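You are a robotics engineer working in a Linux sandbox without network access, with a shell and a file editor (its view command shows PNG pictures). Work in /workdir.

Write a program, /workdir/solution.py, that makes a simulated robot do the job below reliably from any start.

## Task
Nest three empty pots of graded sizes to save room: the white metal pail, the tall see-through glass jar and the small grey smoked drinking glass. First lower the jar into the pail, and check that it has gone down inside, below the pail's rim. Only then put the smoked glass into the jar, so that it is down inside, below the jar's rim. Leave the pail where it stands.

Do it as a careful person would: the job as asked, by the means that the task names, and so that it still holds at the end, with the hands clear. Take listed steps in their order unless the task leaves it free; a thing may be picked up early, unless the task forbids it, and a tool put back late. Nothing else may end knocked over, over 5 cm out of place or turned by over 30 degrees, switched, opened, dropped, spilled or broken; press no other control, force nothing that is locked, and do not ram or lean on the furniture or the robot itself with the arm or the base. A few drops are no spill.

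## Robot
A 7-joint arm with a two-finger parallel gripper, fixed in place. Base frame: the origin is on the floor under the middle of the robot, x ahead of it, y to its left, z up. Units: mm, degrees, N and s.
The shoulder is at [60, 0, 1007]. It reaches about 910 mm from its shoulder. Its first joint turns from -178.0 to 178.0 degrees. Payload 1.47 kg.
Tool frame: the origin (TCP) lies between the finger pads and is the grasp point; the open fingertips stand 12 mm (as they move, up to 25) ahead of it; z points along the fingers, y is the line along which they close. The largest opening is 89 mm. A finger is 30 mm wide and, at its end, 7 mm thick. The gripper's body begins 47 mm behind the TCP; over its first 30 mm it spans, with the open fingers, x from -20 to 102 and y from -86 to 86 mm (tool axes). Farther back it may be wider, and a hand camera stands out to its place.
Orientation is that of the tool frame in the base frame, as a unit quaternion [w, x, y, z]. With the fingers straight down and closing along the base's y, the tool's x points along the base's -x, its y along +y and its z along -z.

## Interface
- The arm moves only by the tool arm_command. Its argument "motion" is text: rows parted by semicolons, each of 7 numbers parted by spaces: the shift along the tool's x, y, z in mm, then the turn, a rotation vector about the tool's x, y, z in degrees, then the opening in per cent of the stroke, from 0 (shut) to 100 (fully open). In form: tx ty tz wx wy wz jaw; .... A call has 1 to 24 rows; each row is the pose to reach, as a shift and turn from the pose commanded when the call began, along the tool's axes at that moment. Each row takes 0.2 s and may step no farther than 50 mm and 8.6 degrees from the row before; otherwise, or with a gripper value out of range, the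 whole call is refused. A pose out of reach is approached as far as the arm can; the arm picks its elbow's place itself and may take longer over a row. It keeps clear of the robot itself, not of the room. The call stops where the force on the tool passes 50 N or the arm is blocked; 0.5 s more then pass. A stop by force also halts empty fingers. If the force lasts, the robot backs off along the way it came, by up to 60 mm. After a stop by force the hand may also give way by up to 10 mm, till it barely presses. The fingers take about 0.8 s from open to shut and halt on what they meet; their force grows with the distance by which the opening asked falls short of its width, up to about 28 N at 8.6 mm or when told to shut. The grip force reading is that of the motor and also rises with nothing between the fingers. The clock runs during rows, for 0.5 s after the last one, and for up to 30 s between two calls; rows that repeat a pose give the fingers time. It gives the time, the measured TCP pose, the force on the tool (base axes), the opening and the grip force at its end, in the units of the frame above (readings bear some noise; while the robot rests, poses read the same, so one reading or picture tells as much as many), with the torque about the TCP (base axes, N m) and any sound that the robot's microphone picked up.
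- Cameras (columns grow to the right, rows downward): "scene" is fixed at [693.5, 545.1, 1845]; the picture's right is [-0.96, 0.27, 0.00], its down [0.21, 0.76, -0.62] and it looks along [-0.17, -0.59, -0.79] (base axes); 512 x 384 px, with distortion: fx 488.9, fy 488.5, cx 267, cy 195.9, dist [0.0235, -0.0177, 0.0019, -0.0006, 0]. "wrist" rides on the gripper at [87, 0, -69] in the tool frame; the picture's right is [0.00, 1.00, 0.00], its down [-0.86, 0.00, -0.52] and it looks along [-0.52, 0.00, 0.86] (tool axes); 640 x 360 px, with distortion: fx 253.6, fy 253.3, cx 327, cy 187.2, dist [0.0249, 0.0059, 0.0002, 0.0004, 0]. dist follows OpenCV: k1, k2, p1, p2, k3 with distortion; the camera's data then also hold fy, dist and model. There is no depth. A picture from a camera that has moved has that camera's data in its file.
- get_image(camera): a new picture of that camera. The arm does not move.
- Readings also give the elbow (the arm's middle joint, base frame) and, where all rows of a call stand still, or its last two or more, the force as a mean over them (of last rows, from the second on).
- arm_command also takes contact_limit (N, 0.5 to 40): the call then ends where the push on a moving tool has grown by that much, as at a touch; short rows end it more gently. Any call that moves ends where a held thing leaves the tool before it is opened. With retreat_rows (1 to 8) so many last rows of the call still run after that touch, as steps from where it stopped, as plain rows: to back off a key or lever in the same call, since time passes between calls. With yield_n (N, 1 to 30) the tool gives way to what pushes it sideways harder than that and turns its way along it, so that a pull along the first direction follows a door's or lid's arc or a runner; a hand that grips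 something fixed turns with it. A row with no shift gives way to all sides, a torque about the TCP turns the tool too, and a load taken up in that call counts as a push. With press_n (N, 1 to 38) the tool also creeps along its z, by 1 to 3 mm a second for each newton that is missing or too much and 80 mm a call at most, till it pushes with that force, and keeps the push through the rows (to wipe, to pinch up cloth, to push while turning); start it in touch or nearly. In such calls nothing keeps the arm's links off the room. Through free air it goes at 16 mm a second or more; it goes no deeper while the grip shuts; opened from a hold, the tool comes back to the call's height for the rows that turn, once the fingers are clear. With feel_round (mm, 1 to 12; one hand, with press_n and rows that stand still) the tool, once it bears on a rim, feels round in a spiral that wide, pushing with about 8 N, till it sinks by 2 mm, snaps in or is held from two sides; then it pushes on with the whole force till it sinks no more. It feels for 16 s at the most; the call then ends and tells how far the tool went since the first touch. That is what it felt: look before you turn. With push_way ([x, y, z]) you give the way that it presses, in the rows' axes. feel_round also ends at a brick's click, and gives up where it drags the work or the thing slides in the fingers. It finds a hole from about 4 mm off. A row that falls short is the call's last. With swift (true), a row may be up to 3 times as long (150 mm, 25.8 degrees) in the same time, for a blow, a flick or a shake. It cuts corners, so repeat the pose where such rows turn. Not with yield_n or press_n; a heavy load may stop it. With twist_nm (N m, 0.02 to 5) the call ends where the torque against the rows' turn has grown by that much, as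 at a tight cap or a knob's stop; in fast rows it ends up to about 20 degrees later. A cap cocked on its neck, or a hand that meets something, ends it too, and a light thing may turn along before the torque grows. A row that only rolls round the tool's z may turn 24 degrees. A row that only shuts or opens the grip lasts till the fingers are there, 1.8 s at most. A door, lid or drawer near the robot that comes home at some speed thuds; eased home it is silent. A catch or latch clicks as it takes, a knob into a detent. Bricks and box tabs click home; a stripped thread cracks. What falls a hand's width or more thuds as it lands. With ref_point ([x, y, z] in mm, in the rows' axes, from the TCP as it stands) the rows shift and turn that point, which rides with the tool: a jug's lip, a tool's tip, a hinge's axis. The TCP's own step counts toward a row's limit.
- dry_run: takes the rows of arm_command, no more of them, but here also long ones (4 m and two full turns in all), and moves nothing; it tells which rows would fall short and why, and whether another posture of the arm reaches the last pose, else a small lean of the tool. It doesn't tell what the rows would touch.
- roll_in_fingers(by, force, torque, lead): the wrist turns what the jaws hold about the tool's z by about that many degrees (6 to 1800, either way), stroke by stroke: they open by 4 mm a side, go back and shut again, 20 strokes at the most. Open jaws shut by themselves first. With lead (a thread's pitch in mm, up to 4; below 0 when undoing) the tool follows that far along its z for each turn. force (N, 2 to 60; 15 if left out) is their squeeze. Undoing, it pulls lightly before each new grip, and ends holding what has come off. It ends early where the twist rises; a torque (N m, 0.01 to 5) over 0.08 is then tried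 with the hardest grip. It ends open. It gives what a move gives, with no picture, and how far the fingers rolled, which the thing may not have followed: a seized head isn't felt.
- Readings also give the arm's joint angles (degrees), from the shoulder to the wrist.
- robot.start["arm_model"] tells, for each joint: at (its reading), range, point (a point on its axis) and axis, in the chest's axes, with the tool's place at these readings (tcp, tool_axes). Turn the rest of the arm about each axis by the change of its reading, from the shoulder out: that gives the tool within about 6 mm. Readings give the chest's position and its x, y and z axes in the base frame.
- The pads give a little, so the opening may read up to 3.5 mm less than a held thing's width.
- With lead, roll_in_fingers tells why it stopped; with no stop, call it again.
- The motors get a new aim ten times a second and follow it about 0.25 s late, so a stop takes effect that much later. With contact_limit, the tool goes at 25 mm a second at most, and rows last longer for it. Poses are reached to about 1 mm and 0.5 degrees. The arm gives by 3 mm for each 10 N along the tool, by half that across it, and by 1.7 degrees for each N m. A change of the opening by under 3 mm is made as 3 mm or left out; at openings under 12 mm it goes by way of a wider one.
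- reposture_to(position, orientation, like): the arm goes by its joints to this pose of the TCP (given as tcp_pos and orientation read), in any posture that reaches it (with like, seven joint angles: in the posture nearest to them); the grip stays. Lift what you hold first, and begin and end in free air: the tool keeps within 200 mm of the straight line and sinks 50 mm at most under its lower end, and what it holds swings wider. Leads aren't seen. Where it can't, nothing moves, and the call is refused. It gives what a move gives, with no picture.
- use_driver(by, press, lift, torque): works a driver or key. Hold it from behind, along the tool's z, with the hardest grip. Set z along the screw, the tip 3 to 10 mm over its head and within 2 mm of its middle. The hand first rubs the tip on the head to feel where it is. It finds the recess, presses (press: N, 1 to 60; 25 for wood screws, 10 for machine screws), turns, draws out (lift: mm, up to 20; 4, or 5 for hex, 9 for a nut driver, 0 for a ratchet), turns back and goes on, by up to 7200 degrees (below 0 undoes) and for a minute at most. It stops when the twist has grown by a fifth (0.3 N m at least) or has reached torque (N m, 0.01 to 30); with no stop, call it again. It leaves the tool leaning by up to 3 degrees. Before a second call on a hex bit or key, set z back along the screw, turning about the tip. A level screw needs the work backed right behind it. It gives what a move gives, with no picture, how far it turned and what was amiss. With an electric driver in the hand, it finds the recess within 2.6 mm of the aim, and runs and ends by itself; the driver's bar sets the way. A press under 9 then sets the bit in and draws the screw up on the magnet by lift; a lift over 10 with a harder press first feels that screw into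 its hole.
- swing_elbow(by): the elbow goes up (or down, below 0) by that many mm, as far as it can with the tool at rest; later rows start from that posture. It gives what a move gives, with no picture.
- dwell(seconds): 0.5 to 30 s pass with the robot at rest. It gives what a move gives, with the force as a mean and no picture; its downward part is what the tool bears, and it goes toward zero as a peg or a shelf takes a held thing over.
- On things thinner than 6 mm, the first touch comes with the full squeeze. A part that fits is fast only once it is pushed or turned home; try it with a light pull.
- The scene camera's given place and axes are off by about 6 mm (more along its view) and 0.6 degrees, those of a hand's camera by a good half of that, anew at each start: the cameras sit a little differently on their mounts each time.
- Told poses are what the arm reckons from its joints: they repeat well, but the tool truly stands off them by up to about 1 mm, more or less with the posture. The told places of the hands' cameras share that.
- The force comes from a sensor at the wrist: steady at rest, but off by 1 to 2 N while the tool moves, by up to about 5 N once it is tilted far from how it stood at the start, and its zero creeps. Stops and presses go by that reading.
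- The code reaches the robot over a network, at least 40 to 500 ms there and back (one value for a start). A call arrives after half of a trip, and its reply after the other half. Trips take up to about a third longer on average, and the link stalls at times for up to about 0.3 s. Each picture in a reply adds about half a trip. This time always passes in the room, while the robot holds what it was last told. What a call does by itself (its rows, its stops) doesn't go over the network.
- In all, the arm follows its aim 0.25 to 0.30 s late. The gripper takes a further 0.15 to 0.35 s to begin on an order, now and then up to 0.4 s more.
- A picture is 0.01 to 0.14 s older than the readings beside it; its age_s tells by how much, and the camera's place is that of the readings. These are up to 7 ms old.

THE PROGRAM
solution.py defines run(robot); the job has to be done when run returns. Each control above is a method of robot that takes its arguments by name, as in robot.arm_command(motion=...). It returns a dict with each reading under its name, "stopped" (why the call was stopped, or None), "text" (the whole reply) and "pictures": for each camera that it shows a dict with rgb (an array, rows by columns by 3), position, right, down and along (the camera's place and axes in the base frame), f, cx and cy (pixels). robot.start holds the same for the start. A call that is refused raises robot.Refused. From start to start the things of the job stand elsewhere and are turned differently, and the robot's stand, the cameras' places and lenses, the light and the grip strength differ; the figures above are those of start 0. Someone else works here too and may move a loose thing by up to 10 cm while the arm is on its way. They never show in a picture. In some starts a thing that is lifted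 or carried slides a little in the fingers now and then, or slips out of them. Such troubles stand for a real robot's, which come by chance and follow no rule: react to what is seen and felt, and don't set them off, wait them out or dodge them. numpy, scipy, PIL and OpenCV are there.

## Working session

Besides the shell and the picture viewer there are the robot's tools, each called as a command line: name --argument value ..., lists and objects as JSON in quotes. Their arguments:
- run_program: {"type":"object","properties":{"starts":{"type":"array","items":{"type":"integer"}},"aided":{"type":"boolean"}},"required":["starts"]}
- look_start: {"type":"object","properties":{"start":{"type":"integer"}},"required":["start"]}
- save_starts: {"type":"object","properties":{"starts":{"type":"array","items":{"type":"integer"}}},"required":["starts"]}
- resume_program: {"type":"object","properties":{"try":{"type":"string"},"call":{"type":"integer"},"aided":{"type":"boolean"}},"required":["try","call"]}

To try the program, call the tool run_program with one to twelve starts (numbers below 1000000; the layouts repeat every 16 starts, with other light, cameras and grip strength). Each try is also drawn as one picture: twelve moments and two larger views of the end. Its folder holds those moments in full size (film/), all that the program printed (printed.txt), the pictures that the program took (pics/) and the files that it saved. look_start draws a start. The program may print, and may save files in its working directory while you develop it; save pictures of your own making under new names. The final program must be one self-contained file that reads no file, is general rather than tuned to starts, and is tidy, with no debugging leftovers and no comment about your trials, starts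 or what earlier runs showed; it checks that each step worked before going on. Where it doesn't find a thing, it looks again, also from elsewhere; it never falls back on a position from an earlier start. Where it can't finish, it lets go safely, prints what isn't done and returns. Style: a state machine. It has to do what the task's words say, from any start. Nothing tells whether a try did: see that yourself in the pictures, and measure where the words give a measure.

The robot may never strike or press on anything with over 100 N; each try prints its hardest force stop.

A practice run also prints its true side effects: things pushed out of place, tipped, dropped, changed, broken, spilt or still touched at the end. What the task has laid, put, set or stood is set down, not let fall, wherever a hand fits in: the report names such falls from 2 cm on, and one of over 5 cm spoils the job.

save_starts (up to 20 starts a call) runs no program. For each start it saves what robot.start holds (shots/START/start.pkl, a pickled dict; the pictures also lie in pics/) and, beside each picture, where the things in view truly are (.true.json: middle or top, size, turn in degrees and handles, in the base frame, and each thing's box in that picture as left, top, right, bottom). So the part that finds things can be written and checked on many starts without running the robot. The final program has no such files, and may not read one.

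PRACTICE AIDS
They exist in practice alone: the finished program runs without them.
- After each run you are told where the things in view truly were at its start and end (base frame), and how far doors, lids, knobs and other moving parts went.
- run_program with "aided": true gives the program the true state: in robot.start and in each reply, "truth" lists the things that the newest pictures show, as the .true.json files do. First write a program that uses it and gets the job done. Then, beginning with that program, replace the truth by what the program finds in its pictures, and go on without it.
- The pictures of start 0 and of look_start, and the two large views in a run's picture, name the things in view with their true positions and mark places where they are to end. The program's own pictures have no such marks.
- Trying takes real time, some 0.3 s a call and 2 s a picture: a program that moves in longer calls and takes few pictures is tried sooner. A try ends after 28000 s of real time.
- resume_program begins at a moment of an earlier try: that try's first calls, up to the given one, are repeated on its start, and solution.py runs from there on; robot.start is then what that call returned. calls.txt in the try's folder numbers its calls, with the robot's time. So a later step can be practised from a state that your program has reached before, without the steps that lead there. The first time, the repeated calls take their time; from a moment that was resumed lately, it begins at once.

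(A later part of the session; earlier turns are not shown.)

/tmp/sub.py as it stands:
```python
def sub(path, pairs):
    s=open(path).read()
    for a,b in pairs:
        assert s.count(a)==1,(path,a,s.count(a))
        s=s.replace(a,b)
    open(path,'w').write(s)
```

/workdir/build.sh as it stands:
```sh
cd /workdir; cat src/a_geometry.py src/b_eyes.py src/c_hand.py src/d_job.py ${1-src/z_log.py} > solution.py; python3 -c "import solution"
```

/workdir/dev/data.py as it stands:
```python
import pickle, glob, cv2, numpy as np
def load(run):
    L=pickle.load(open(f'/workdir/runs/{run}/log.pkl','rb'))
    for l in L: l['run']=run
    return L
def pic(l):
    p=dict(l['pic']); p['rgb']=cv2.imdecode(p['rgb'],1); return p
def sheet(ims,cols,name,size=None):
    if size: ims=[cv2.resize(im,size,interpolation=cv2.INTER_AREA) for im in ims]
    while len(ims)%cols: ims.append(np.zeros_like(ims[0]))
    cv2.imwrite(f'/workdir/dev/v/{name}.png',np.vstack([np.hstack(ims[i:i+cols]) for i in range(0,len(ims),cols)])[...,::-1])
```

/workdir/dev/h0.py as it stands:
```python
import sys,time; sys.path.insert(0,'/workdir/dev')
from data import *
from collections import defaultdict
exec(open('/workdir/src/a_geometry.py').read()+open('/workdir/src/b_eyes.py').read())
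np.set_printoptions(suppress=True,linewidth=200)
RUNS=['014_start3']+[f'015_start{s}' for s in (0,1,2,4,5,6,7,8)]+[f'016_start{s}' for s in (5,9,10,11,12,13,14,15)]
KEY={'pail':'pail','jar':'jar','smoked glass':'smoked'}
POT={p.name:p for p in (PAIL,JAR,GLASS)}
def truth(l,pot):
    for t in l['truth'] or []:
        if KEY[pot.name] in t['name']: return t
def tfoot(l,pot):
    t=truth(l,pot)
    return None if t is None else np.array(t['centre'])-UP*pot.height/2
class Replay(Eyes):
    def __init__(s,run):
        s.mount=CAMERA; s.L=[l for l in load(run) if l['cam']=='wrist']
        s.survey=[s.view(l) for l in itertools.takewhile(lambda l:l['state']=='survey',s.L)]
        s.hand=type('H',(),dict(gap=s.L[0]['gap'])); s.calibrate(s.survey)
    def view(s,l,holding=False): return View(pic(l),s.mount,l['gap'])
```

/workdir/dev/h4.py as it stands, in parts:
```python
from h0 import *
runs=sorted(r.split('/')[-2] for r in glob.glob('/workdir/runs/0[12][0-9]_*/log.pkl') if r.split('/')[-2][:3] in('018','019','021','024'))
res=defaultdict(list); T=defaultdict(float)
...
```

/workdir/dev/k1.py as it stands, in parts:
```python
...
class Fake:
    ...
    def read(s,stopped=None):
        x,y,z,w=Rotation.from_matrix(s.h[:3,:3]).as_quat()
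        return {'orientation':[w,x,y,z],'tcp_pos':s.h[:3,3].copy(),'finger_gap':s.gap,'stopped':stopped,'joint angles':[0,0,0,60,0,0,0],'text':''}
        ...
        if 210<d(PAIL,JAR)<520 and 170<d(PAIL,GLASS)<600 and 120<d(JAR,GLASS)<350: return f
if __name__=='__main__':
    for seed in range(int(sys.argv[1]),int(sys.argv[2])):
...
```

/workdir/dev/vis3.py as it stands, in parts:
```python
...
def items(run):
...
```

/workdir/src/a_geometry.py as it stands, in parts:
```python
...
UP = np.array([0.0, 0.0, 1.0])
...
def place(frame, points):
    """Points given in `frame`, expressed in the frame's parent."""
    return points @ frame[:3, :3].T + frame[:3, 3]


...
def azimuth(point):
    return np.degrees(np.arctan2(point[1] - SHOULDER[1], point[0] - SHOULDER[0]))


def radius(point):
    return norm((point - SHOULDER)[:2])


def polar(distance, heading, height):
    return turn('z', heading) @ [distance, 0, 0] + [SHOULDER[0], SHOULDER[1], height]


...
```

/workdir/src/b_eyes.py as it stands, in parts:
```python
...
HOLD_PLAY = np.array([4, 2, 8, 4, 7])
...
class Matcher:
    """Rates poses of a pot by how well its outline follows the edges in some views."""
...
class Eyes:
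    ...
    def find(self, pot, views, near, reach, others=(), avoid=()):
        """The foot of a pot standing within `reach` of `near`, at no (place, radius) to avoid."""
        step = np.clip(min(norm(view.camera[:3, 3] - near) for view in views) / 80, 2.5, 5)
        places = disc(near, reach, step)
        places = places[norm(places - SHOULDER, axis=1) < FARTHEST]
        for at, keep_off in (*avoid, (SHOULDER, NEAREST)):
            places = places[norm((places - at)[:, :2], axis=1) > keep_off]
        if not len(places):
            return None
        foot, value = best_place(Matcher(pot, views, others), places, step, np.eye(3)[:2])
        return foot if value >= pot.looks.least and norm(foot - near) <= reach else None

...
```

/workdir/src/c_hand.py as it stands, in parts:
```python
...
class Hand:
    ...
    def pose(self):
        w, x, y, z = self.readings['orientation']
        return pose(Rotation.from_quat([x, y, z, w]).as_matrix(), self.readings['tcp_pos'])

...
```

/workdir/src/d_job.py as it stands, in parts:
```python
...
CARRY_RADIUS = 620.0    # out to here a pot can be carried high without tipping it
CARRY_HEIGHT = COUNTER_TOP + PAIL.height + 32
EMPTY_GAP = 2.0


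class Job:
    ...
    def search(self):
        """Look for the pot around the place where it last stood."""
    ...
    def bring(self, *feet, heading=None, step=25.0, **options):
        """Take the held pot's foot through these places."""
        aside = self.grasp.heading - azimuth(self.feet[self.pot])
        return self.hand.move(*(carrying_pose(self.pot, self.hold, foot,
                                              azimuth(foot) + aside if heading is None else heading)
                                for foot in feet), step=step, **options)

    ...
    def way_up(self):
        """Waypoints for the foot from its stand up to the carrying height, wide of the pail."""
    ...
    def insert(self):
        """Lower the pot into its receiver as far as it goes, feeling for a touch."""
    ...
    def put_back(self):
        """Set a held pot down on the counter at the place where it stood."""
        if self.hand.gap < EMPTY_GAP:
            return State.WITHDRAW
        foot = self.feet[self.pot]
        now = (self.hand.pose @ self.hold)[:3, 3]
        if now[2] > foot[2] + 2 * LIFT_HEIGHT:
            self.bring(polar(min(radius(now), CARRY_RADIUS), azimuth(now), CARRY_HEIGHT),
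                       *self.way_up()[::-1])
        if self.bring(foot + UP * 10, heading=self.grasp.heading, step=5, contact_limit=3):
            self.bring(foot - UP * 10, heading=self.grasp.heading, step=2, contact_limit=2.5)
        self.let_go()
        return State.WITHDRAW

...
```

```bash
cd /workdir && python3 - <<'EOF'
exec(open('/tmp/sub.py').read())
sub('src/b_eyes.py',[
("""        step = np.clip(min(norm(view.camera[:3, 3] - near) for view in views) / 80, 2.5, 5)
""","""        to_rim = min(norm(view.camera[:3, 3] - near - UP * pot.height) for view in views)
        step = np.clip(to_rim / 70, 1.2, 5)
"""),])
EOF
cat > dev/h5.py <<'EOF'
from h0 import *
runs=sorted(r.split('/')[-2] for r in glob.glob('/workdir/runs/0[12][0-9]_*/log.pkl') if r.split('/')[-2][:3] in('018','019','021','024'))
def held(pot,view,hold,others,init):
    match = Matcher(pot, [view], others)
    before, pivot = view.hand @ hold, inv(hold)[:3, 3]
    def poses(strays):
        changes = strays * HOLD_PLAY
        axes = Rotation.from_euler('xy', changes[:, 3:], degrees=True).as_matrix()
        return place(before, pivot - axes @ pivot + changes[:, :3]), before[:3, :3] @ axes
    def merit(strays): return match(*poses(strays)) - 0.012 * np.log1p(strays ** 2).sum(axis=1)
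    random = np.random.default_rng(0); strays=init(random)
    for kept, spread in ((200, 0.3), (100, 0.2), (50, 0.12), (25, 0.07), (25, 0.04), (1, 0)):
        best = strays[np.argsort(-merit(strays))[:kept]]
        strays = np.vstack([best, np.repeat(best, 12, axis=0) + random.normal(0, spread, (12 * kept, 5))])
    feet, axes = poses(best)
    return match(feet,axes)[0],best[0]*HOLD_PLAY,pose(axes[0],feet[0])
def i0(r): return r.normal(size=(12000,5))
def i1(r):
    s=r.normal(size=(20000,5)); s[12000:,2]-=r.uniform(0,5,8000); return s
def i2(r):
    s=r.normal(size=(30000,5)); s[12000:]*=1.5; s[12000:,2]-=r.uniform(0,5,18000); return s
if __name__=='__main__':
  res=defaultdict(list)
  for run in runs[int(sys.argv[1])::2]:
    E=Replay(run)
    for l in E.L:
        if l['state'] not in('lift','carry','aim','insert') or l['gap']<2: continue
        pot=POT[l['pot']]; v=E.view(l); others=[(POT[n],pose(position=f)) for n,f in l['feet'].items() if n!=pot.name]
        out=[held(pot,v,l['hold'],others,i) for i in (i0,i1,i2)]; val=[o[0] for o in out]
        res[l['state'],pot.name].append(val)
        if max(val)-min(val)>0.03 or max(norm(o[2][:3,3]-out[0][2][:3,3]) for o in out)>5: print(run,l['n'],l['state'],pot.name,l['gap'],np.round(val,2),[np.round(o[1]) for o in out])
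  for k,v in res.items(): print(k,len(v),'min',np.round(np.min(v,0),2),'mean',np.round(np.mean(v,0),3))
EOF
cd dev; (python3 h5.py 0 > /tmp/a.txt 2>&1 & python3 h5.py 1 > /tmp/b.txt 2>&1; wait); cat /tmp/a.txt /tmp/b.txt | sed 's/array//g'
```

```text
019_start101 92 insert smoked glass 7.5 [0.47 0.46 0.43] [([-2.,  2.,  3., -4., -3.]), ([-2.,  2.,  2., -3., -3.]), ([-0.,  0.,  3., -2., -2.])]
021_start207 81 insert smoked glass 6.3 [0.43 0.41 0.4 ] [([ 5., -2.,  4.,  8., 16.]), ([ 2., -2., -2.,  3., 16.]), ([ 3., -1., -2.,  2., 16.])]
('lift', 'jar') 17 min [0.46 0.46 0.46] mean [0.513 0.512 0.513]
('carry', 'jar') 15 min [0.45 0.45 0.45] mean [0.527 0.529 0.528]
('aim', 'jar') 14 min [0.44 0.43 0.43] mean [0.487 0.488 0.486]
('insert', 'jar') 14 min [0.52 0.52 0.52] mean [0.626 0.625 0.624]
('lift', 'smoked glass') 17 min [0.56 0.57 0.56] mean [0.654 0.653 0.656]
('carry', 'smoked glass') 16 min [0.57 0.57 0.57] mean [0.674 0.674 0.674]
('aim', 'smoked glass') 15 min [0.47 0.47 0.47] mean [0.549 0.549 0.549]
('insert', 'smoked glass') 15 min [0.4  0.39 0.39] mean [0.569 0.567 0.564]
024_start306 50 lift jar 8.0 [0.28 0.39 0.4 ] [([-6.,  1., -7.,  1.,  3.]), ([  3.,   1., -63.,   0.,   7.]), ([  3.,   1., -61.,   1.,   8.])]
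('lift', 'jar') 19 min [0.28 0.39 0.4 ] mean [0.514 0.519 0.521]
('carry', 'jar') 17 min [0.44 0.44 0.44] mean [0.54  0.539 0.539]
('aim', 'jar') 17 min [0.42 0.42 0.42] mean [0.495 0.496 0.496]
('insert', 'jar') 17 min [0.52 0.52 0.52] mean [0.597 0.599 0.598]
('lift', 'smoked glass') 19 min [0.6  0.61 0.6 ] mean [0.705 0.705 0.705]
('carry', 'smoked glass') 17 min [0.64 0.64 0.64] mean [0.697 0.698 0.696]
('aim', 'smoked glass') 15 min [0.47 0.47 0.47] mean [0.513 0.512 0.512]
('insert', 'smoked glass') 15 min [0.42 0.42 0.42] mean [0.561 0.559 0.56 ]
```

```bash
cd /workdir && python3 - <<'EOF'
exec(open('/tmp/sub.py').read())
sub('src/d_job.py',[
("""            self.bring(polar(min(radius(now), CARRY_RADIUS), azimuth(now), CARRY_HEIGHT),
                       *self.way_up()[::-1])
""","""            low, high = self.way_up()
            clear = polar(min(radius(now), CARRY_RADIUS), azimuth(now), CARRY_HEIGHT)
            self.bring(clear + UP * SAG, high + UP * SAG, low)
"""),
("""EMPTY_GAP = 2.0
""","""SAG = 30.0              # how much lower than measured a badly held pot may hang
EMPTY_GAP = 2.0
"""),
])
EOF
sh build.sh; cp -r src dev/src_025
```

```text
(no output)
```

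run_program --starts '[320,321,322,323,324,325,326,327,328,329,330,331]'

```text
start 320: the program ran to its end; ended at 109 s after 72 calls; force stops 0; side effects: none; picture: runs/025_start320/film.png
truly, at the start (base frame, mm): tall glass jar middle [793.0, -108.0, 1013.0], turned -15.0 degrees; detergent pail middle [705.0, 154.0, 1028.0], turned -88.0 degrees; smoked glass middle [712.0, -242.0, 961.0], turned -61.0 degrees
truly, at the end (base frame, mm): tall glass jar middle [711.0, 143.0, 1015.0], turned 12.0 degrees; detergent pail middle [705.0, 154.0, 1028.0], turned -88.0 degrees; smoked glass middle [712.0, 152.0, 967.0], turned -34.0 degrees; sealed softener can middle [985.0, 127.0, 1066.0], turned -93.0 degrees; cream hinged tin lid middle [799.0, 410.0, 988.0], turned to -0.0 degrees (shut 0.0, open 105.0); cream hinged tin middle [800.0, 410.0, 955.0], turned -90.0 degrees
truly, parts that move: cream hinged tin lid turns from 0 (shut) to 105 (open) degrees: -0 at the start, -0 to -0 on the way, -0 at the end; green soap dispenser pump slides from 0 (shut) to 13 (open) mm: -0 at the start, -0 to -0 on the way, -0 at the end; pink soap dispenser pump slides from 0 (shut) to 13 (open) mm: -0 at the start, -0 to -0 on the way, -0 at the end
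Done: the jar down inside the pail, below its rim.
Done: the smoked glass down inside the jar, below its rim.
surv insp sear appr pinc lift carr aim inse rele with insp sear appr pinc lift carr aim inse rele with insp

start 321: the program ran to its end; ended at 156 s after 97 calls; force stops 0; side effects: none; picture: runs/025_start321/film.png
truly, at the start (base frame, mm): tall glass jar middle [814.0, -115.0, 1013.0], turned 142.0 degrees; detergent pail middle [527.0, 130.0, 1028.0], turned -87.0 degrees; smoked glass middle [552.0, -107.0, 961.0], turned -26.0 degrees
truly, at the end (base frame, mm): tall glass jar middle [534.0, 111.0, 1015.0], turned 180.0 degrees; detergent pail middle [527.0, 130.0, 1028.0], turned -87.0 degrees; smoked glass middle [538.0, 94.0, 967.0], turned -1.0 degrees
truly, parts that move: green soap dispenser pump slides from 0 (shut) to 13 (open) mm: -0 at the start, -0 to -0 on the way, -0 at the end; pink soap dispenser pump slides from 0 (shut) to 13 (open) mm: -0 at the start, -0 to -0 on the way, -0 at the end; cream hinged tin lid turns from 0 (shut) to 105 (open) degrees: -0 at the start, -0 to -0 on the way, -0 at the end
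Done: the jar down inside the pail, below its rim.
Done: the smoked glass down inside the jar, below its rim.
surv insp sear appr with sear appr pinc fetc with sear appr pinc lift carr aim inse rele with insp sear appr pinc lift carr aim inse rele with insp

start 322: the program ran to its end; ended at 122 s after 72 calls; force stops 0; side effects: none; picture: runs/025_start322/film.png
truly, at the start (base frame, mm): tall glass jar middle [624.0, -284.0, 1013.0], turned -21.0 degrees; detergent pail middle [624.0, 155.0, 1028.0], turned -74.0 degrees; smoked glass middle [811.0, -299.0, 961.0], turned 83.0 degrees
truly, at the end (base frame, mm): tall glass jar middle [630.0, 147.0, 1015.0], turned 26.0 degrees; detergent pail middle [624.0, 155.0, 1028.0], turned -74.0 degrees; smoked glass middle [634.0, 165.0, 967.0], turned 104.0 degrees
truly, parts that move: cream hinged tin lid turns from 0 (shut) to 105 (open) degrees: -0 at the start, -0 to -0 on the way, -0 at the end; green soap dispenser pump slides from 0 (shut) to 13 (open) mm: -0 at the start, -0 to -0 on the way, -0 at the end; pink soap dispenser pump slides from 0 (shut) to 13 (open) mm: -0 at the start, -0 to -0 on the way, -0 at the end
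Done: the jar down inside the pail, below its rim.
Done: the smoked glass down inside the jar, below its rim.
surv insp sear appr pinc lift carr aim inse rele with insp sear appr pinc lift carr aim inse rele with insp

start 323: the program ran to its end; ended at 158 s after 96 calls; force stops 0; side effects: none; picture: runs/025_start323/film.png
truly, at the start (base frame, mm): tall glass jar middle [813.0, -140.0, 1013.0], turned -111.0 degrees; detergent pail middle [792.0, 178.0, 1028.0], turned 107.0 degrees; smoked glass middle [685.0, -288.0, 961.0], turned -50.0 degrees
truly, at the end (base frame, mm): tall glass jar middle [811.0, 172.0, 1015.0], turned -67.0 degrees; detergent pail middle [792.0, 178.0, 1028.0], turned 107.0 degrees; smoked glass middle [810.0, 171.0, 967.0], turned -1.0 degrees; sealed softener can middle [1085.0, 177.0, 1066.0], turned -93.0 degrees; cream hinged tin lid middle [899.0, 460.0, 988.0], turned to -0.0 degrees (shut 0.0, open 105.0)
truly, parts that move: cream hinged tin lid turns from 0 (shut) to 105 (open) degrees: -0 at the start, -0 to -0 on the way, -0 at the end; green soap dispenser pump slides from 0 (shut) to 13 (open) mm: -0 at the start, -0 to -0 on the way, -0 at the end; pink soap dispenser pump slides from 0 (shut) to 13 (open) mm: -0 at the start, -0 to -0 on the way, -0 at the end
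Done: the jar down inside the pail, below its rim.
Done: the smoked glass down inside the jar, below its rim.
surv insp sear appr with sear appr pinc fetc with sear appr pinc lift carr aim inse rele with insp sear appr pinc lift carr aim inse rele with insp

start 324: the program ran to its end; ended at 135 s after 80 calls; force stops 0; side effects: none; picture: runs/025_start324/film.png
truly, at the start (base frame, mm): tall glass jar middle [557.0, 13.0, 1013.0], turned -156.0 degrees; detergent pail middle [456.0, 342.0, 1028.0], turned -77.0 degrees; smoked glass middle [726.0, -42.0, 961.0], turned 44.0 degrees
truly, at the end (base frame, mm): tall glass jar middle [463.0, 333.0, 1015.0], turned -123.0 degrees; detergent pail middle [456.0, 342.0, 1028.0], turned -77.0 degrees; smoked glass middle [448.0, 343.0, 967.0], turned 76.0 degrees
truly, parts that move: green soap dispenser pump slides from 0 (shut) to 13 (open) mm: -0 at the start, -0 to -0 on the way, -0 at the end; pink soap dispenser pump slides from 0 (shut) to 13 (open) mm: -0 at the start, -0 to -0 on the way, -0 at the end
Done: the jar down inside the pail, below its rim.
Done: the smoked glass down inside the jar, below its rim.
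surv insp sear appr with sear appr pinc lift carr aim inse rele with insp sear appr pinc lift carr aim inse rele with insp

start 325: the program ran to its end; ended at 118 s after 80 calls; force stops 0; side effects: none; picture: runs/025_start325/film.png
truly, at the start (base frame, mm): tall glass jar middle [829.0, -138.0, 1013.0], turned 63.0 degrees; detergent pail middle [633.0, 106.0, 1028.0], turned 176.0 degrees; smoked glass middle [616.0, -97.0, 961.0], turned -18.0 degrees
truly, at the end (base frame, mm): tall glass jar middle [640.0, 91.0, 1015.0], turned 85.0 degrees; detergent pail middle [633.0, 106.0, 1028.0], turned 176.0 degrees; smoked glass middle [627.0, 77.0, 967.0], turned 12.0 degrees
truly, parts that move: cream hinged tin lid turns from 0 (shut) to 105 (open) degrees: -0 at the start, -0 to -0 on the way, -0 at the end; green soap dispenser pump slides from 0 (shut) to 13 (open) mm: -0 at the start, -0 to -0 on the way, -0 at the end; pink soap dispenser pump slides from 0 (shut) to 13 (open) mm: -0 at the start, -0 to -0 on the way, -0 at the end
Done: the jar down inside the pail, below its rim.
Done: the smoked glass down inside the jar, below its rim.
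surv insp sear appr with sear appr pinc lift carr aim inse rele with insp sear appr pinc lift carr aim inse rele with insp

start 326: the program ran to its end; ended at 112 s after 72 calls; force stops 0; side effects: none; picture: runs/025_start326/film.png
truly, at the start (base frame, mm): tall glass jar middle [814.0, -154.0, 1013.0], turned -154.0 degrees; detergent pail middle [551.0, 168.0, 1028.0], turned 82.0 degrees; smoked glass middle [679.0, -236.0, 961.0], turned -31.0 degrees
truly, at the end (base frame, mm): tall glass jar middle [568.0, 163.0, 1015.0], turned -119.0 degrees; detergent pail middle [551.0, 168.0, 1028.0], turned 82.0 degrees; smoked glass middle [577.0, 172.0, 967.0], turned 23.0 degrees; cream hinged tin lid middle [799.0, 360.0, 988.0], turned to -0.0 degrees (shut 0.0, open 105.0); yellow duster middle [583.0, 438.0, 926.0], its own corners [[464.0, 519.0, 926.0], [499.0, 325.0, 926.0], [695.0, 360.0, 926.0], [660.0, 554.0, 926.0]], 100% lying open
truly, parts that move: cream hinged tin lid turns from 0 (shut) to 105 (open) degrees: -0 at the start, -0 to -0 on the way, -0 at the end; green soap dispenser pump slides from 0 (shut) to 13 (open) mm: -0 at the start, -0 to -0 on the way, -0 at the end; pink soap dispenser pump slides from 0 (shut) to 13 (open) mm: -0 at the start, -0 to -0 on the way, -0 at the end
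Done: the jar down inside the pail, below its rim.
Done: the smoked glass down inside the jar, below its rim.
surv insp sear appr pinc lift carr aim inse rele with insp sear appr pinc lift carr aim inse rele with insp

start 327: the program ran to its end; ended at 137 s after 80 calls; force stops 0; side effects: none; picture: runs/025_start327/film.png
truly, at the start (base frame, mm): tall glass jar middle [555.0, -418.0, 1013.0], turned -136.0 degrees; detergent pail middle [575.0, -112.0, 1028.0], turned 98.0 degrees; smoked glass middle [456.0, -598.0, 961.0], turned 180.0 degrees
truly, at the end (base frame, mm): tall glass jar middle [589.0, -95.0, 1015.0], turned -136.0 degrees; detergent pail middle [577.0, -111.0, 1028.0], turned 98.0 degrees; smoked glass middle [592.0, -78.0, 967.0], turned -126.0 degrees
truly, parts that move: green soap dispenser pump slides from 0 (shut) to 13 (open) mm: -0 at the start, -0 to -0 on the way, -0 at the end; cream hinged tin lid turns from 0 (shut) to 105 (open) degrees: -0 at the start, -0 to -0 on the way, -0 at the end; pink soap dispenser pump slides from 0 (shut) to 13 (open) mm: -0 at the start, -0 to -0 on the way, -0 at the end; sink tap spout turns from -60 (shut) to 60 (open) degrees: 0 at the start, 0 to 0 on the way, 0 at the end; sink tap lever turns from 0 (shut) to 28 (open) degrees: -0 at the start, -0 to -0 on the way, -0 at the end
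Done: the jar down inside the pail, below its rim.
Done: the smoked glass down inside the jar, below its rim.
surv insp sear appr with sear appr pinc lift carr aim inse rele with insp sear appr pinc lift carr aim inse rele with insp

start 328: the program ran to its end; ended at 141 s after 73 calls; force stops 0; side effects: none; picture: runs/025_start328/film.png
truly, at the start (base frame, mm): tall glass jar middle [591.0, 371.0, 1013.0], turned -154.0 degrees; detergent pail middle [317.0, 541.0, 1028.0], turned 106.0 degrees; smoked glass middle [763.0, 340.0, 961.0], turned 51.0 degrees
truly, at the end (base frame, mm): tall glass jar middle [327.0, 536.0, 1015.0], turned -117.0 degrees; detergent pail middle [317.0, 541.0, 1028.0], turned 106.0 degrees; smoked glass middle [320.0, 545.0, 967.0], turned 102.0 degrees; cream hinged tin lid middle [345.0, 855.0, 988.0], turned to -0.0 degrees (shut 0.0, open 105.0); yellow duster middle [137.0, 757.0, 926.0], its own corners [[-4.0, 731.0, 926.0], [158.0, 618.0, 926.0], [272.0, 781.0, 926.0], [110.0, 894.0, 926.0]], 100% lying open
truly, parts that move: cream hinged tin lid turns from 0 (shut) to 105 (open) degrees: -0 at the start, -0 to -0 on the way, -0 at the end; green soap dispenser pump slides from 0 (shut) to 13 (open) mm: -0 at the start, -0 to -0 on the way, -0 at the end; pink soap dispenser pump slides from 0 (shut) to 13 (open) mm: -0 at the start, -0 to -0 on the way, -0 at the end
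Done: the jar down inside the pail, below its rim.
Done: the smoked glass down inside the jar, below its rim.
surv insp sear appr pinc lift carr aim inse rele with insp sear appr pinc lift carr aim inse rele with insp

start 329: the program ran to its end; ended at 118 s after 72 calls; force stops 0; side effects: none; picture: runs/025_start329/film.png
truly, at the start (base frame, mm): tall glass jar middle [738.0, 66.0, 1013.0], turned 6.0 degrees; detergent pail middle [482.0, 305.0, 1028.0], turned 110.0 degrees; smoked glass middle [728.0, -89.0, 961.0], turned -89.0 degrees
truly, at the end (base frame, mm): tall glass jar middle [497.0, 294.0, 1015.0], turned 41.0 degrees; detergent pail middle [482.0, 305.0, 1028.0], turned 110.0 degrees; smoked glass middle [498.0, 310.0, 967.0], turned -46.0 degrees
truly, parts that move: green soap dispenser pump slides from 0 (shut) to 13 (open) mm: -0 at the start, -0 to -0 on the way, -0 at the end; pink soap dispenser pump slides from 0 (shut) to 13 (open) mm: -0 at the start, -0 to -0 on the way, -0 at the end; cream hinged tin lid turns from 0 (shut) to 105 (open) degrees: -0 at the start, -0 to -0 on the way, -0 at the end
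Done: the jar down inside the pail, below its rim.
Done: the smoked glass down inside the jar, below its rim.
surv insp sear appr pinc lift carr aim inse rele with insp sear appr pinc lift carr aim inse rele with insp

start 330: the program ran to its end; ended at 120 s after 73 calls; force stops 0; side effects: none; picture: runs/025_start330/film.png
truly, at the start (base frame, mm): tall glass jar middle [649.0, 403.0, 1013.0], turned 78.0 degrees; detergent pail middle [369.0, 614.0, 1028.0], turned -111.0 degrees; smoked glass middle [687.0, 224.0, 961.0], turned 97.0 degrees
truly, at the end (base frame, mm): tall glass jar middle [380.0, 611.0, 1015.0], turned 106.0 degrees; detergent pail middle [369.0, 614.0, 1028.0], turned -111.0 degrees; smoked glass middle [368.0, 625.0, 967.0], turned 147.0 degrees; sealed softener can middle [571.0, 751.0, 1066.0], turned -48.0 degrees; cream hinged tin lid middle [239.0, 820.0, 988.0], turned to -0.0 degrees (shut 0.0, open 105.0); cream hinged tin middle [240.0, 820.0, 955.0], turned -45.0 degrees
truly, parts that move: cream hinged tin lid turns from 0 (shut) to 105 (open) degrees: -0 at the start, -0 to -0 on the way, -0 at the end; green soap dispenser pump slides from 0 (shut) to 13 (open) mm: -0 at the start, -0 to -0 on the way, -0 at the end; pink soap dispenser pump slides from 0 (shut) to 13 (open) mm: -0 at the start, -0 to -0 on the way, -0 at the end; sink tap spout turns from -60 (shut) to 60 (open) degrees: 0 at the start, 0 to 0 on the way, 0 at the end
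Done: the jar down inside the pail, below its rim.
Done: the smoked glass down inside the jar, below its rim.
surv insp sear appr pinc lift carr aim inse rele with insp sear appr pinc lift carr aim inse rele with insp

start 331: the program ran to its end; ended at 129 s after 80 calls; force stops 0; side effects: none; picture: runs/025_start331/film.png
truly, at the start (base frame, mm): tall glass jar middle [845.0, -119.0, 1013.0], turned 0.0 degrees; detergent pail middle [732.0, 172.0, 1028.0], turned -164.0 degrees; smoked glass middle [667.0, -94.0, 961.0], turned 146.0 degrees
truly, at the end (base frame, mm): tall glass jar middle [744.0, 163.0, 1015.0], turned 36.0 degrees; detergent pail middle [732.0, 172.0, 1028.0], turned -164.0 degrees; smoked glass middle [742.0, 166.0, 967.0], turned 179.0 degrees; sealed softener can middle [1085.0, 177.0, 1066.0], turned -93.0 degrees
truly, parts that move: cream hinged tin lid turns from 0 (shut) to 105 (open) degrees: -0 at the start, -0 to -0 on the way, -0 at the end; green soap dispenser pump slides from 0 (shut) to 13 (open) mm: -0 at the start, -0 to -0 on the way, -0 at the end; pink soap dispenser pump slides from 0 (shut) to 13 (open) mm: -0 at the start, -0 to -0 on the way, -0 at the end
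Done: the jar down inside the pail, below its rim.
Done: the smoked glass down inside the jar, below its rim.
surv insp sear appr with sear appr pinc lift carr aim inse rele with insp sear appr pinc lift carr aim inse rele with insp
```

```bash
cd /workdir && cat > dev/m.py <<'EOF'
import sys,glob,re,numpy as np
from collections import defaultdict
S=defaultdict(list); rel=defaultdict(list); notes=[]
for f in sorted(sum((glob.glob(f'/workdir/runs/{p}_*/trace.txt') for p in sys.argv[1:]),[])):
    pend=[]; run=f.split('/')[-2]
    for l in open(f):
        m=re.match(r'\s+(\d+) (find\w*) (pail|jar|smoked glass) ([\d.-]+) (NONE)? *\[([^\]]*)\](.*)',l)
        if m: pend.append(m); continue
        if 'REACH' in l or 'thud' in l: notes.append((run,l.strip()[:150]))
        m2=re.match(r'(\w+) (jar|smoked glass) -> (\w+)',l)
        if m2:
            for m in pend:
                if m[5]: notes.append((run,m2[1],m[0].strip()[:110]))
                else: S[m2[1],m[2],m[3]].append(float(m[4]))
                if m[2]=='find_held':
                    st=np.array(re.search(r'stray \[([^\]]*)\]',m[7])[1].split(),float)
                    if np.linalg.norm(st)>13: notes.append((run,m2[1],m[0].strip()[:110]))
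                    if m2[1]=='insert' and m2[3]=='RELEASE': rel[m[3]].append(round(float(m[6].split()[2])-(1015 if m[3]=='jar' else 967)))
            pend=[]
for k,v in S.items(): print(k,len(v),'min %.2f med %.2f'%(min(v),np.median(v)))
print(dict(rel)); [print(n) for n in notes]
EOF
python3 dev/m.py 025
```

```text
('survey', 'find', 'pail') 12 min 0.85 med 1.00
('survey', 'find', 'jar') 12 min 0.53 med 0.60
('survey', 'find', 'smoked glass') 12 min 0.67 med 0.76
('inspect', 'find', 'pail') 36 min 0.92 med 1.02
('search', 'find', 'jar') 20 min 0.54 med 0.64
('approach', 'find', 'jar') 40 min 0.44 med 0.60
('pinch', 'find', 'jar') 14 min 0.43 med 0.51
('lift', 'find_held', 'jar') 12 min 0.47 med 0.53
('carry', 'find_held', 'jar') 12 min 0.48 med 0.54
('aim', 'find_held', 'jar') 12 min 0.43 med 0.51
('aim', 'find', 'pail') 24 min 0.59 med 0.76
('insert', 'find_held', 'jar') 12 min 0.56 med 0.64
('inspect', 'find_inside', 'jar') 24 min 0.56 med 0.65
('search', 'find', 'smoked glass') 12 min 0.60 med 0.67
('approach', 'find', 'smoked glass') 24 min 0.51 med 0.65
('pinch', 'find', 'smoked glass') 12 min 0.50 med 0.65
('lift', 'find_held', 'smoked glass') 12 min 0.57 med 0.66
('carry', 'find_held', 'smoked glass') 12 min 0.57 med 0.68
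('aim', 'find_held', 'smoked glass') 12 min 0.47 med 0.52
('aim', 'find', 'jar') 12 min 0.51 med 0.58
('insert', 'find_held', 'smoked glass') 12 min 0.43 med 0.55
('inspect', 'find_inside', 'smoked glass') 12 min 0.55 med 0.73
{'jar': [1, 2, 1, 4, 2, 0, 3, 6, 2, 4, 1, 3], 'smoked glass': [84, 95, 109, 96, 89, 92, 89, 104, 62, 74, 84, 90]}
('025_start327', 'insert', '45 find_held jar 0.61  [ 588.5 -100.9 1021.3]  tilt 6 stray [16.  -2.2 -1.4]')
```

run_program --starts '[332,333,334,335,336,337,338,339,340,341,342,343]'

```text
start 332: the program ran to its end; ended at 140 s after 72 calls; force stops 0; side effects: none; picture: runs/026_start332/film.png
truly, at the start (base frame, mm): tall glass jar middle [780.0, -97.0, 1013.0], turned 58.0 degrees; detergent pail middle [482.0, 197.0, 1028.0], turned 167.0 degrees; smoked glass middle [672.0, -234.0, 961.0], turned -78.0 degrees
truly, at the end (base frame, mm): tall glass jar middle [494.0, 192.0, 1015.0], turned 104.0 degrees; detergent pail middle [482.0, 197.0, 1028.0], turned 167.0 degrees; smoked glass middle [489.0, 207.0, 967.0], turned -22.0 degrees
truly, parts that move: green soap dispenser pump slides from 0 (shut) to 13 (open) mm: -0 at the start, -0 to -0 on the way, -0 at the end; pink soap dispenser pump slides from 0 (shut) to 13 (open) mm: -0 at the start, -0 to -0 on the way, -0 at the end; cream hinged tin lid turns from 0 (shut) to 105 (open) degrees: -0 at the start, -0 to -0 on the way, -0 at the end
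Done: the jar down inside the pail, below its rim.
Done: the smoked glass down inside the jar, below its rim.
surv insp sear appr pinc lift carr aim inse rele with insp sear appr pinc lift carr aim inse rele with insp

start 333: the program ran to its end; ended at 129 s after 72 calls; force stops 0; side effects: none; picture: runs/026_start333/film.png
truly, at the start (base frame, mm): tall glass jar middle [722.0, -200.0, 1013.0], turned -42.0 degrees; detergent pail middle [580.0, 104.0, 1028.0], turned 56.0 degrees; smoked glass middle [782.0, -341.0, 961.0], turned 31.0 degrees
truly, at the end (base frame, mm): tall glass jar middle [589.0, 91.0, 1015.0], turned -6.0 degrees; detergent pail middle [580.0, 104.0, 1028.0], turned 56.0 degrees; smoked glass middle [590.0, 104.0, 967.0], turned 66.0 degrees
truly, parts that move: green soap dispenser pump slides from 0 (shut) to 13 (open) mm: -0 at the start, -0 to -0 on the way, -0 at the end; cream hinged tin lid turns from 0 (shut) to 105 (open) degrees: -0 at the start, -0 to -0 on the way, -0 at the end; pink soap dispenser pump slides from 0 (shut) to 13 (open) mm: -0 at the start, -0 to -0 on the way, -0 at the end
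Done: the jar down inside the pail, below its rim.
Done: the smoked glass down inside the jar, below its rim.
surv insp sear appr pinc lift carr aim inse rele with insp sear appr pinc lift carr aim inse rele with insp

start 334: the program ran to its end; ended at 125 s after 80 calls; force stops 0; side effects: none; picture: runs/026_start334/film.png
truly, at the start (base frame, mm): tall glass jar middle [587.0, -126.0, 1013.0], turned -81.0 degrees; detergent pail middle [564.0, 141.0, 1028.0], turned 64.0 degrees; smoked glass middle [800.0, -260.0, 961.0], turned 138.0 degrees
truly, at the end (base frame, mm): tall glass jar middle [573.0, 131.0, 1015.0], turned -38.0 degrees; detergent pail middle [564.0, 141.0, 1028.0], turned 64.0 degrees; smoked glass middle [578.0, 140.0, 967.0], turned 157.0 degrees
truly, parts that move: green soap dispenser pump slides from 0 (shut) to 13 (open) mm: -0 at the start, -0 to -0 on the way, -0 at the end; pink soap dispenser pump slides from 0 (shut) to 13 (open) mm: -0 at the start, -0 to -0 on the way, -0 at the end
Done: the jar down inside the pail, below its rim.
Done: the smoked glass down inside the jar, below its rim.
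surv insp sear appr with sear appr pinc lift carr aim inse rele with insp sear appr pinc lift carr aim inse rele with insp

start 335: the program ran to its end; ended at 119 s after 80 calls; force stops 0; side effects: none; picture: runs/026_start335/film.png
truly, at the start (base frame, mm): tall glass jar middle [801.0, -174.0, 1013.0], turned 166.0 degrees; detergent pail middle [642.0, 50.0, 1028.0], turned 163.0 degrees; smoked glass middle [672.0, -338.0, 961.0], turned 54.0 degrees
truly, at the end (base frame, mm): tall glass jar middle [643.0, 67.0, 1015.0], turned 178.0 degrees; detergent pail middle [642.0, 50.0, 1028.0], turned 163.0 degrees; smoked glass middle [634.0, 73.0, 967.0], turned 84.0 degrees
truly, parts that move: cream hinged tin lid turns from 0 (shut) to 105 (open) degrees: -0 at the start, -0 to -0 on the way, -0 at the end; green soap dispenser pump slides from 0 (shut) to 13 (open) mm: -0 at the start, -0 to -0 on the way, -0 at the end; pink soap dispenser pump slides from 0 (shut) to 13 (open) mm: -0 at the start, -0 to -0 on the way, -0 at the end
Done: the jar down inside the pail, below its rim.
Done: the smoked glass down inside the jar, below its rim.
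surv insp sear appr with sear appr pinc lift carr aim inse rele with insp sear appr pinc lift carr aim inse rele with insp

start 336: the program ran to its end; ended at 128 s after 72 calls; force stops 0; side effects: none; picture: runs/026_start336/film.png
truly, at the start (base frame, mm): tall glass jar middle [793.0, -108.0, 1013.0], turned -15.0 degrees; detergent pail middle [705.0, 154.0, 1028.0], turned -88.0 degrees; smoked glass middle [712.0, -242.0, 961.0], turned -61.0 degrees
truly, at the end (base frame, mm): tall glass jar middle [712.0, 139.0, 1015.0], turned 13.0 degrees; detergent pail middle [705.0, 154.0, 1028.0], turned -88.0 degrees; smoked glass middle [709.0, 151.0, 967.0], turned -28.0 degrees; sealed softener can middle [985.0, 127.0, 1066.0], turned -93.0 degrees; cream hinged tin lid middle [799.0, 410.0, 988.0], turned to -0.0 degrees (shut 0.0, open 105.0); cream hinged tin middle [800.0, 410.0, 955.0], turned -90.0 degrees
truly, parts that move: cream hinged tin lid turns from 0 (shut) to 105 (open) degrees: -0 at the start, -0 to -0 on the way, -0 at the end
REACH release 67 20.4
Done: the jar down inside the pail, below its rim.
Done: the smoked glass down inside the jar, below its rim.
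surv insp sear appr pinc lift carr aim inse rele with insp sear appr pinc lift carr aim inse rele with insp

start 337: the program ran to its end; ended at 129 s after 80 calls; force stops 0; side effects: none; picture: runs/026_start337/film.png
truly, at the start (base frame, mm): tall glass jar middle [814.0, -115.0, 1013.0], turned 142.0 degrees; detergent pail middle [527.0, 130.0, 1028.0], turned -87.0 degrees; smoked glass middle [552.0, -107.0, 961.0], turned -26.0 degrees
truly, at the end (base frame, mm): tall glass jar middle [545.0, 122.0, 1015.0], turned 178.0 degrees; detergent pail middle [525.0, 127.0, 1028.0], turned -89.0 degrees; smoked glass middle [553.0, 106.0, 967.0], turned -3.0 degrees
truly, parts that move: green soap dispenser pump slides from 0 (shut) to 13 (open) mm: -0 at the start, -0 to -0 on the way, -0 at the end; pink soap dispenser pump slides from 0 (shut) to 13 (open) mm: -0 at the start, -0 to -0 on the way, -0 at the end; cream hinged tin lid turns from 0 (shut) to 105 (open) degrees: -0 at the start, -0 to -0 on the way, -0 at the end
Done: the jar down inside the pail, below its rim.
Done: the smoked glass down inside the jar, below its rim.
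surv insp sear appr with sear appr pinc lift carr aim inse rele with insp sear appr pinc lift carr aim inse rele with insp

start 338: the program ran to its end; ended at 120 s after 72 calls; force stops 0; side effects: none; picture: runs/026_start338/film.png
truly, at the start (base frame, mm): tall glass jar middle [624.0, -284.0, 1013.0], turned -21.0 degrees; detergent pail middle [624.0, 155.0, 1028.0], turned -74.0 degrees; smoked glass middle [811.0, -299.0, 961.0], turned 83.0 degrees
truly, at the end (base frame, mm): tall glass jar middle [633.0, 144.0, 1015.0], turned 29.0 degrees; detergent pail middle [624.0, 155.0, 1028.0], turned -74.0 degrees; smoked glass middle [637.0, 161.0, 967.0], turned 89.0 degrees
truly, parts that move: cream hinged tin lid turns from 0 (shut) to 105 (open) degrees: -0 at the start, -0 to -0 on the way, -0 at the end; green soap dispenser pump slides from 0 (shut) to 13 (open) mm: -0 at the start, -0 to -0 on the way, -0 at the end
Done: the jar down inside the pail, below its rim.
Done: the smoked glass down inside the jar, below its rim.
surv insp sear appr pinc lift carr aim inse rele with insp sear appr pinc lift carr aim inse rele with insp

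start 339: the program ran to its end; ended at 135 s after 72 calls; force stops 0; side effects: none; picture: runs/026_start339/film.png
truly, at the start (base frame, mm): tall glass jar middle [813.0, -140.0, 1013.0], turned -111.0 degrees; detergent pail middle [792.0, 178.0, 1028.0], turned 107.0 degrees; smoked glass middle [685.0, -288.0, 961.0], turned -50.0 degrees
truly, at the end (base frame, mm): tall glass jar middle [806.0, 173.0, 1015.0], turned -79.0 degrees; detergent pail middle [791.0, 179.0, 1028.0], turned 108.0 degrees; smoked glass middle [807.0, 173.0, 967.0], turned 1.0 degrees; sealed softener can middle [1085.0, 177.0, 1066.0], turned -93.0 degrees; cream hinged tin lid middle [899.0, 460.0, 988.0], turned to -0.0 degrees (shut 0.0, open 105.0)
truly, parts that move: cream hinged tin lid turns from 0 (shut) to 105 (open) degrees: -0 at the start, -0 to -0 on the way, -0 at the end
Done: the jar down inside the pail, below its rim.
Done: the smoked glass down inside the jar, below its rim.
surv insp sear appr pinc lift carr aim inse rele with insp sear appr pinc lift carr aim inse rele with insp

start 340: the program ran to its end; ended at 128 s after 80 calls; force stops 0; side effects: none; picture: runs/026_start340/film.png
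truly, at the start (base frame, mm): tall glass jar middle [557.0, 13.0, 1013.0], turned -156.0 degrees; detergent pail middle [456.0, 342.0, 1028.0], turned -77.0 degrees; smoked glass middle [726.0, -42.0, 961.0], turned 44.0 degrees
truly, at the end (base frame, mm): tall glass jar middle [468.0, 340.0, 1015.0], turned -82.0 degrees; detergent pail middle [456.0, 342.0, 1028.0], turned -77.0 degrees; smoked glass middle [470.0, 342.0, 967.0], turned 101.0 degrees
truly, parts that move: green soap dispenser pump slides from 0 (shut) to 13 (open) mm: -0 at the start, -0 to -0 on the way, -0 at the end; cream hinged tin lid turns from 0 (shut) to 105 (open) degrees: -0 at the start, -0 to -0 on the way, -0 at the end; pink soap dispenser pump slides from 0 (shut) to 13 (open) mm: -0 at the start, -0 to -0 on the way, -0 at the end
Done: the jar down inside the pail, below its rim.
Done: the smoked glass down inside the jar, below its rim.
surv insp sear appr with sear appr pinc lift carr aim inse rele with insp sear appr pinc lift carr aim inse rele with insp

start 341: the program ran to its end; ended at 106 s after 72 calls; force stops 0; side effects: none; picture: runs/026_start341/film.png
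truly, at the start (base frame, mm): tall glass jar middle [829.0, -138.0, 1013.0], turned 63.0 degrees; detergent pail middle [633.0, 106.0, 1028.0], turned 176.0 degrees; smoked glass middle [616.0, -97.0, 961.0], turned -18.0 degrees
truly, at the end (base frame, mm): tall glass jar middle [648.0, 96.0, 1015.0], turned 103.0 degrees; detergent pail middle [633.0, 106.0, 1028.0], turned 176.0 degrees; smoked glass middle [648.0, 102.0, 967.0], turned -26.0 degrees
truly, parts that move: cream hinged tin lid turns from 0 (shut) to 105 (open) degrees: -0 at the start, -0 to -0 on the way, -0 at the end; green soap dispenser pump slides from 0 (shut) to 13 (open) mm: -0 at the start, -0 to -0 on the way, -0 at the end
Done: the jar down inside the pail, below its rim.
Done: the smoked glass down inside the jar, below its rim.
surv insp sear appr pinc lift carr aim inse rele with insp sear appr pinc lift carr aim inse rele with insp

start 342: the program ran to its end; ended at 136 s after 92 calls; force stops 0; side effects: none; picture: runs/026_start342/film.png
truly, at the start (base frame, mm): tall glass jar middle [814.0, -154.0, 1013.0], turned -154.0 degrees; detergent pail middle [551.0, 168.0, 1028.0], turned 82.0 degrees; smoked glass middle [679.0, -236.0, 961.0], turned -31.0 degrees
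truly, at the end (base frame, mm): tall glass jar middle [561.0, 161.0, 1015.0], turned -133.0 degrees; detergent pail middle [551.0, 168.0, 1028.0], turned 82.0 degrees; smoked glass middle [559.0, 177.0, 967.0], turned 18.0 degrees; cream hinged tin lid middle [799.0, 360.0, 988.0], turned to -0.0 degrees (shut 0.0, open 105.0); yellow duster middle [583.0, 439.0, 926.0], its own corners [[464.0, 519.0, 926.0], [499.0, 325.0, 926.0], [695.0, 360.0, 926.0], [660.0, 554.0, 926.0]], 100% lying open
truly, parts that move: cream hinged tin lid turns from 0 (shut) to 105 (open) degrees: -0 at the start, -0 to -0 on the way, -0 at the end; green soap dispenser pump slides from 0 (shut) to 13 (open) mm: -0 at the start, -0 to -0 on the way, -0 at the end; pink soap dispenser pump slides from 0 (shut) to 13 (open) mm: -0 at the start, -0 to -0 on the way, -0 at the end
Done: the jar down inside the pail, below its rim.
Done: the smoked glass down inside the jar, below its rim.
surv insp sear appr pinc lift carr put_ with insp sear appr pinc lift carr aim inse rele with insp sear appr pinc lift carr aim inse rele with insp

start 343: the program ran to its end; ended at 151 s after 80 calls; force stops 0; side effects: none; picture: runs/026_start343/film.png
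truly, at the start (base frame, mm): tall glass jar middle [555.0, -418.0, 1013.0], turned -136.0 degrees; detergent pail middle [575.0, -112.0, 1028.0], turned 98.0 degrees; smoked glass middle [456.0, -597.0, 961.0], turned 180.0 degrees
truly, at the end (base frame, mm): tall glass jar middle [574.0, -120.0, 1015.0], turned -93.0 degrees; detergent pail middle [575.0, -112.0, 1028.0], turned 98.0 degrees; smoked glass middle [582.0, -102.0, 967.0], turned -132.0 degrees
truly, parts that move: green soap dispenser pump slides from 0 (shut) to 13 (open) mm: -0 at the start, -0 to -0 on the way, -0 at the end; cream hinged tin lid turns from 0 (shut) to 105 (open) degrees: -0 at the start, -0 to -0 on the way, -0 at the end; pink soap dispenser pump slides from 0 (shut) to 13 (open) mm: -0 at the start, -0 to -0 on the way, -0 at the end; sink tap spout turns from -60 (shut) to 60 (open) degrees: 0 at the start, 0 to 0 on the way, 0 at the end; sink tap lever turns from 0 (shut) to 28 (open) degrees: -0 at the start, -0 to -0 on the way, -0 at the end
Done: the jar down inside the pail, below its rim.
Done: the smoked glass down inside the jar, below its rim.
surv insp sear appr with sear appr pinc lift carr aim inse rele with insp sear appr pinc lift carr aim inse rele with insp
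```

```bash
cd /workdir && python3 dev/m.py 026 | tail -8; sed -n 12,26p runs/026_start342/trace.txt | cut -c1-170; python3 - <<'EOF'
import sys; sys.path.insert(0,'dev')
from data import *
L=[l for l in load('026_start342') if l['state'] in('lift','carry')][:2]
M=[l for l in load('019_start103') if l['state'] in('lift','carry')][:2]
sheet([pic(l)['rgb'] for l in L+M],2,'a')
EOF
```

```text
('026_start336', 'call 67 arm_command REACH [12.9, 48.2, 5.4, 20.4, -5.4, 103.6, -12.6] [694.8, 153.8, 1126.7] []')
('026_start340', 'carry', '38 find_held jar 0.53  [ 570.7  -37.8 1236.7]  tilt 8 stray [ 23.4  11.8 -11. ]')
('026_start340', 'insert', '45 find_held jar 0.59  [ 468.7  340.3 1019.5]  tilt 6 stray [12.7  8.4 -2.9]')
('026_start340', 'insert', '73 find_held smoked glass 0.35 NONE [ 477.   329.7 1051.4]  tilt 4 stray [-3.5 -3.3 -3.2]')
('026_start341', 'lift', '28 find_held jar 0.48  [ 839.2 -134.5 1059.8]  tilt 13 stray [28.6  4.2 -3.7]')
('026_start341', 'insert', '65 find_held smoked glass 0.38 NONE [ 647.6  105.8 1055.5]  tilt 3 stray [ 2.8 -1.1 -5.4]')
('026_start342', 'lift', '28 find_held jar 0.53  [ 823.7 -152.5 1060. ]  tilt 13 stray [27.5  8.1 -4. ]')
('026_start342', 'inspect', '35 find_inside jar 0.34 NONE [ 555.8  168.5 1049.8]')
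       25 find jar 0.55  [ 814.2 -154.3 1012. ] 
pinch jar -> LIFT | call 26 t 39.0 cpu 0.2 p [824.9, -108.2, 1078.6] gap 12.8 
       28 find_held jar 0.53  [ 823.7 -152.5 1060. ]  tilt 13 stray [27.5  8.1 -4. ]
lift jar -> CARRY | call 28 t 40.8 cpu 0.3 p [814.4, -106.5, 1131.9] gap 12.4 
   call 29 stop: stopped in row 5: the held thing left the tool; the commanded pose is   p [773.1, -98.2, 1196.2] F [0.4, -1.5, -0.4] gap 0.0
carry jar -> PUT_BACK | call 30 t 42.5 cpu 0.0 p [773.1, -98.2, 1196.2] gap 0.0 
put_back jar -> WITHDRAW | call 30 t 42.5 cpu 0.0 p [773.1, -98.2, 1196.2] gap 0.0 
withdraw jar -> INSPECT | call 31 t 43.5 cpu 0.0 p [772.7, -98.0, 1196.5] gap 0.0 
       35 find pail 0.98  [ 550.1  167.4 1028.5] 
       35 find_inside jar 0.34 NONE [ 555.8  168.5 1049.8] 
inspect jar -> SEARCH | call 35 t 48.2 cpu 0.3 p [518.9, 124.5, 1207.2] gap 88.8 
       37 find jar 0.44  [ 850.4  -83.7 1012. ] 
search jar -> APPROACH | call 37 t 51.5 cpu 0.1 p [751.8, -143.8, 1244.1] gap 88.8 
       40 find jar 0.62  [ 851.2  -83.6 1012. ] 
       42 find jar 0.63  [ 850.7  -83.7 1012. ] 
```

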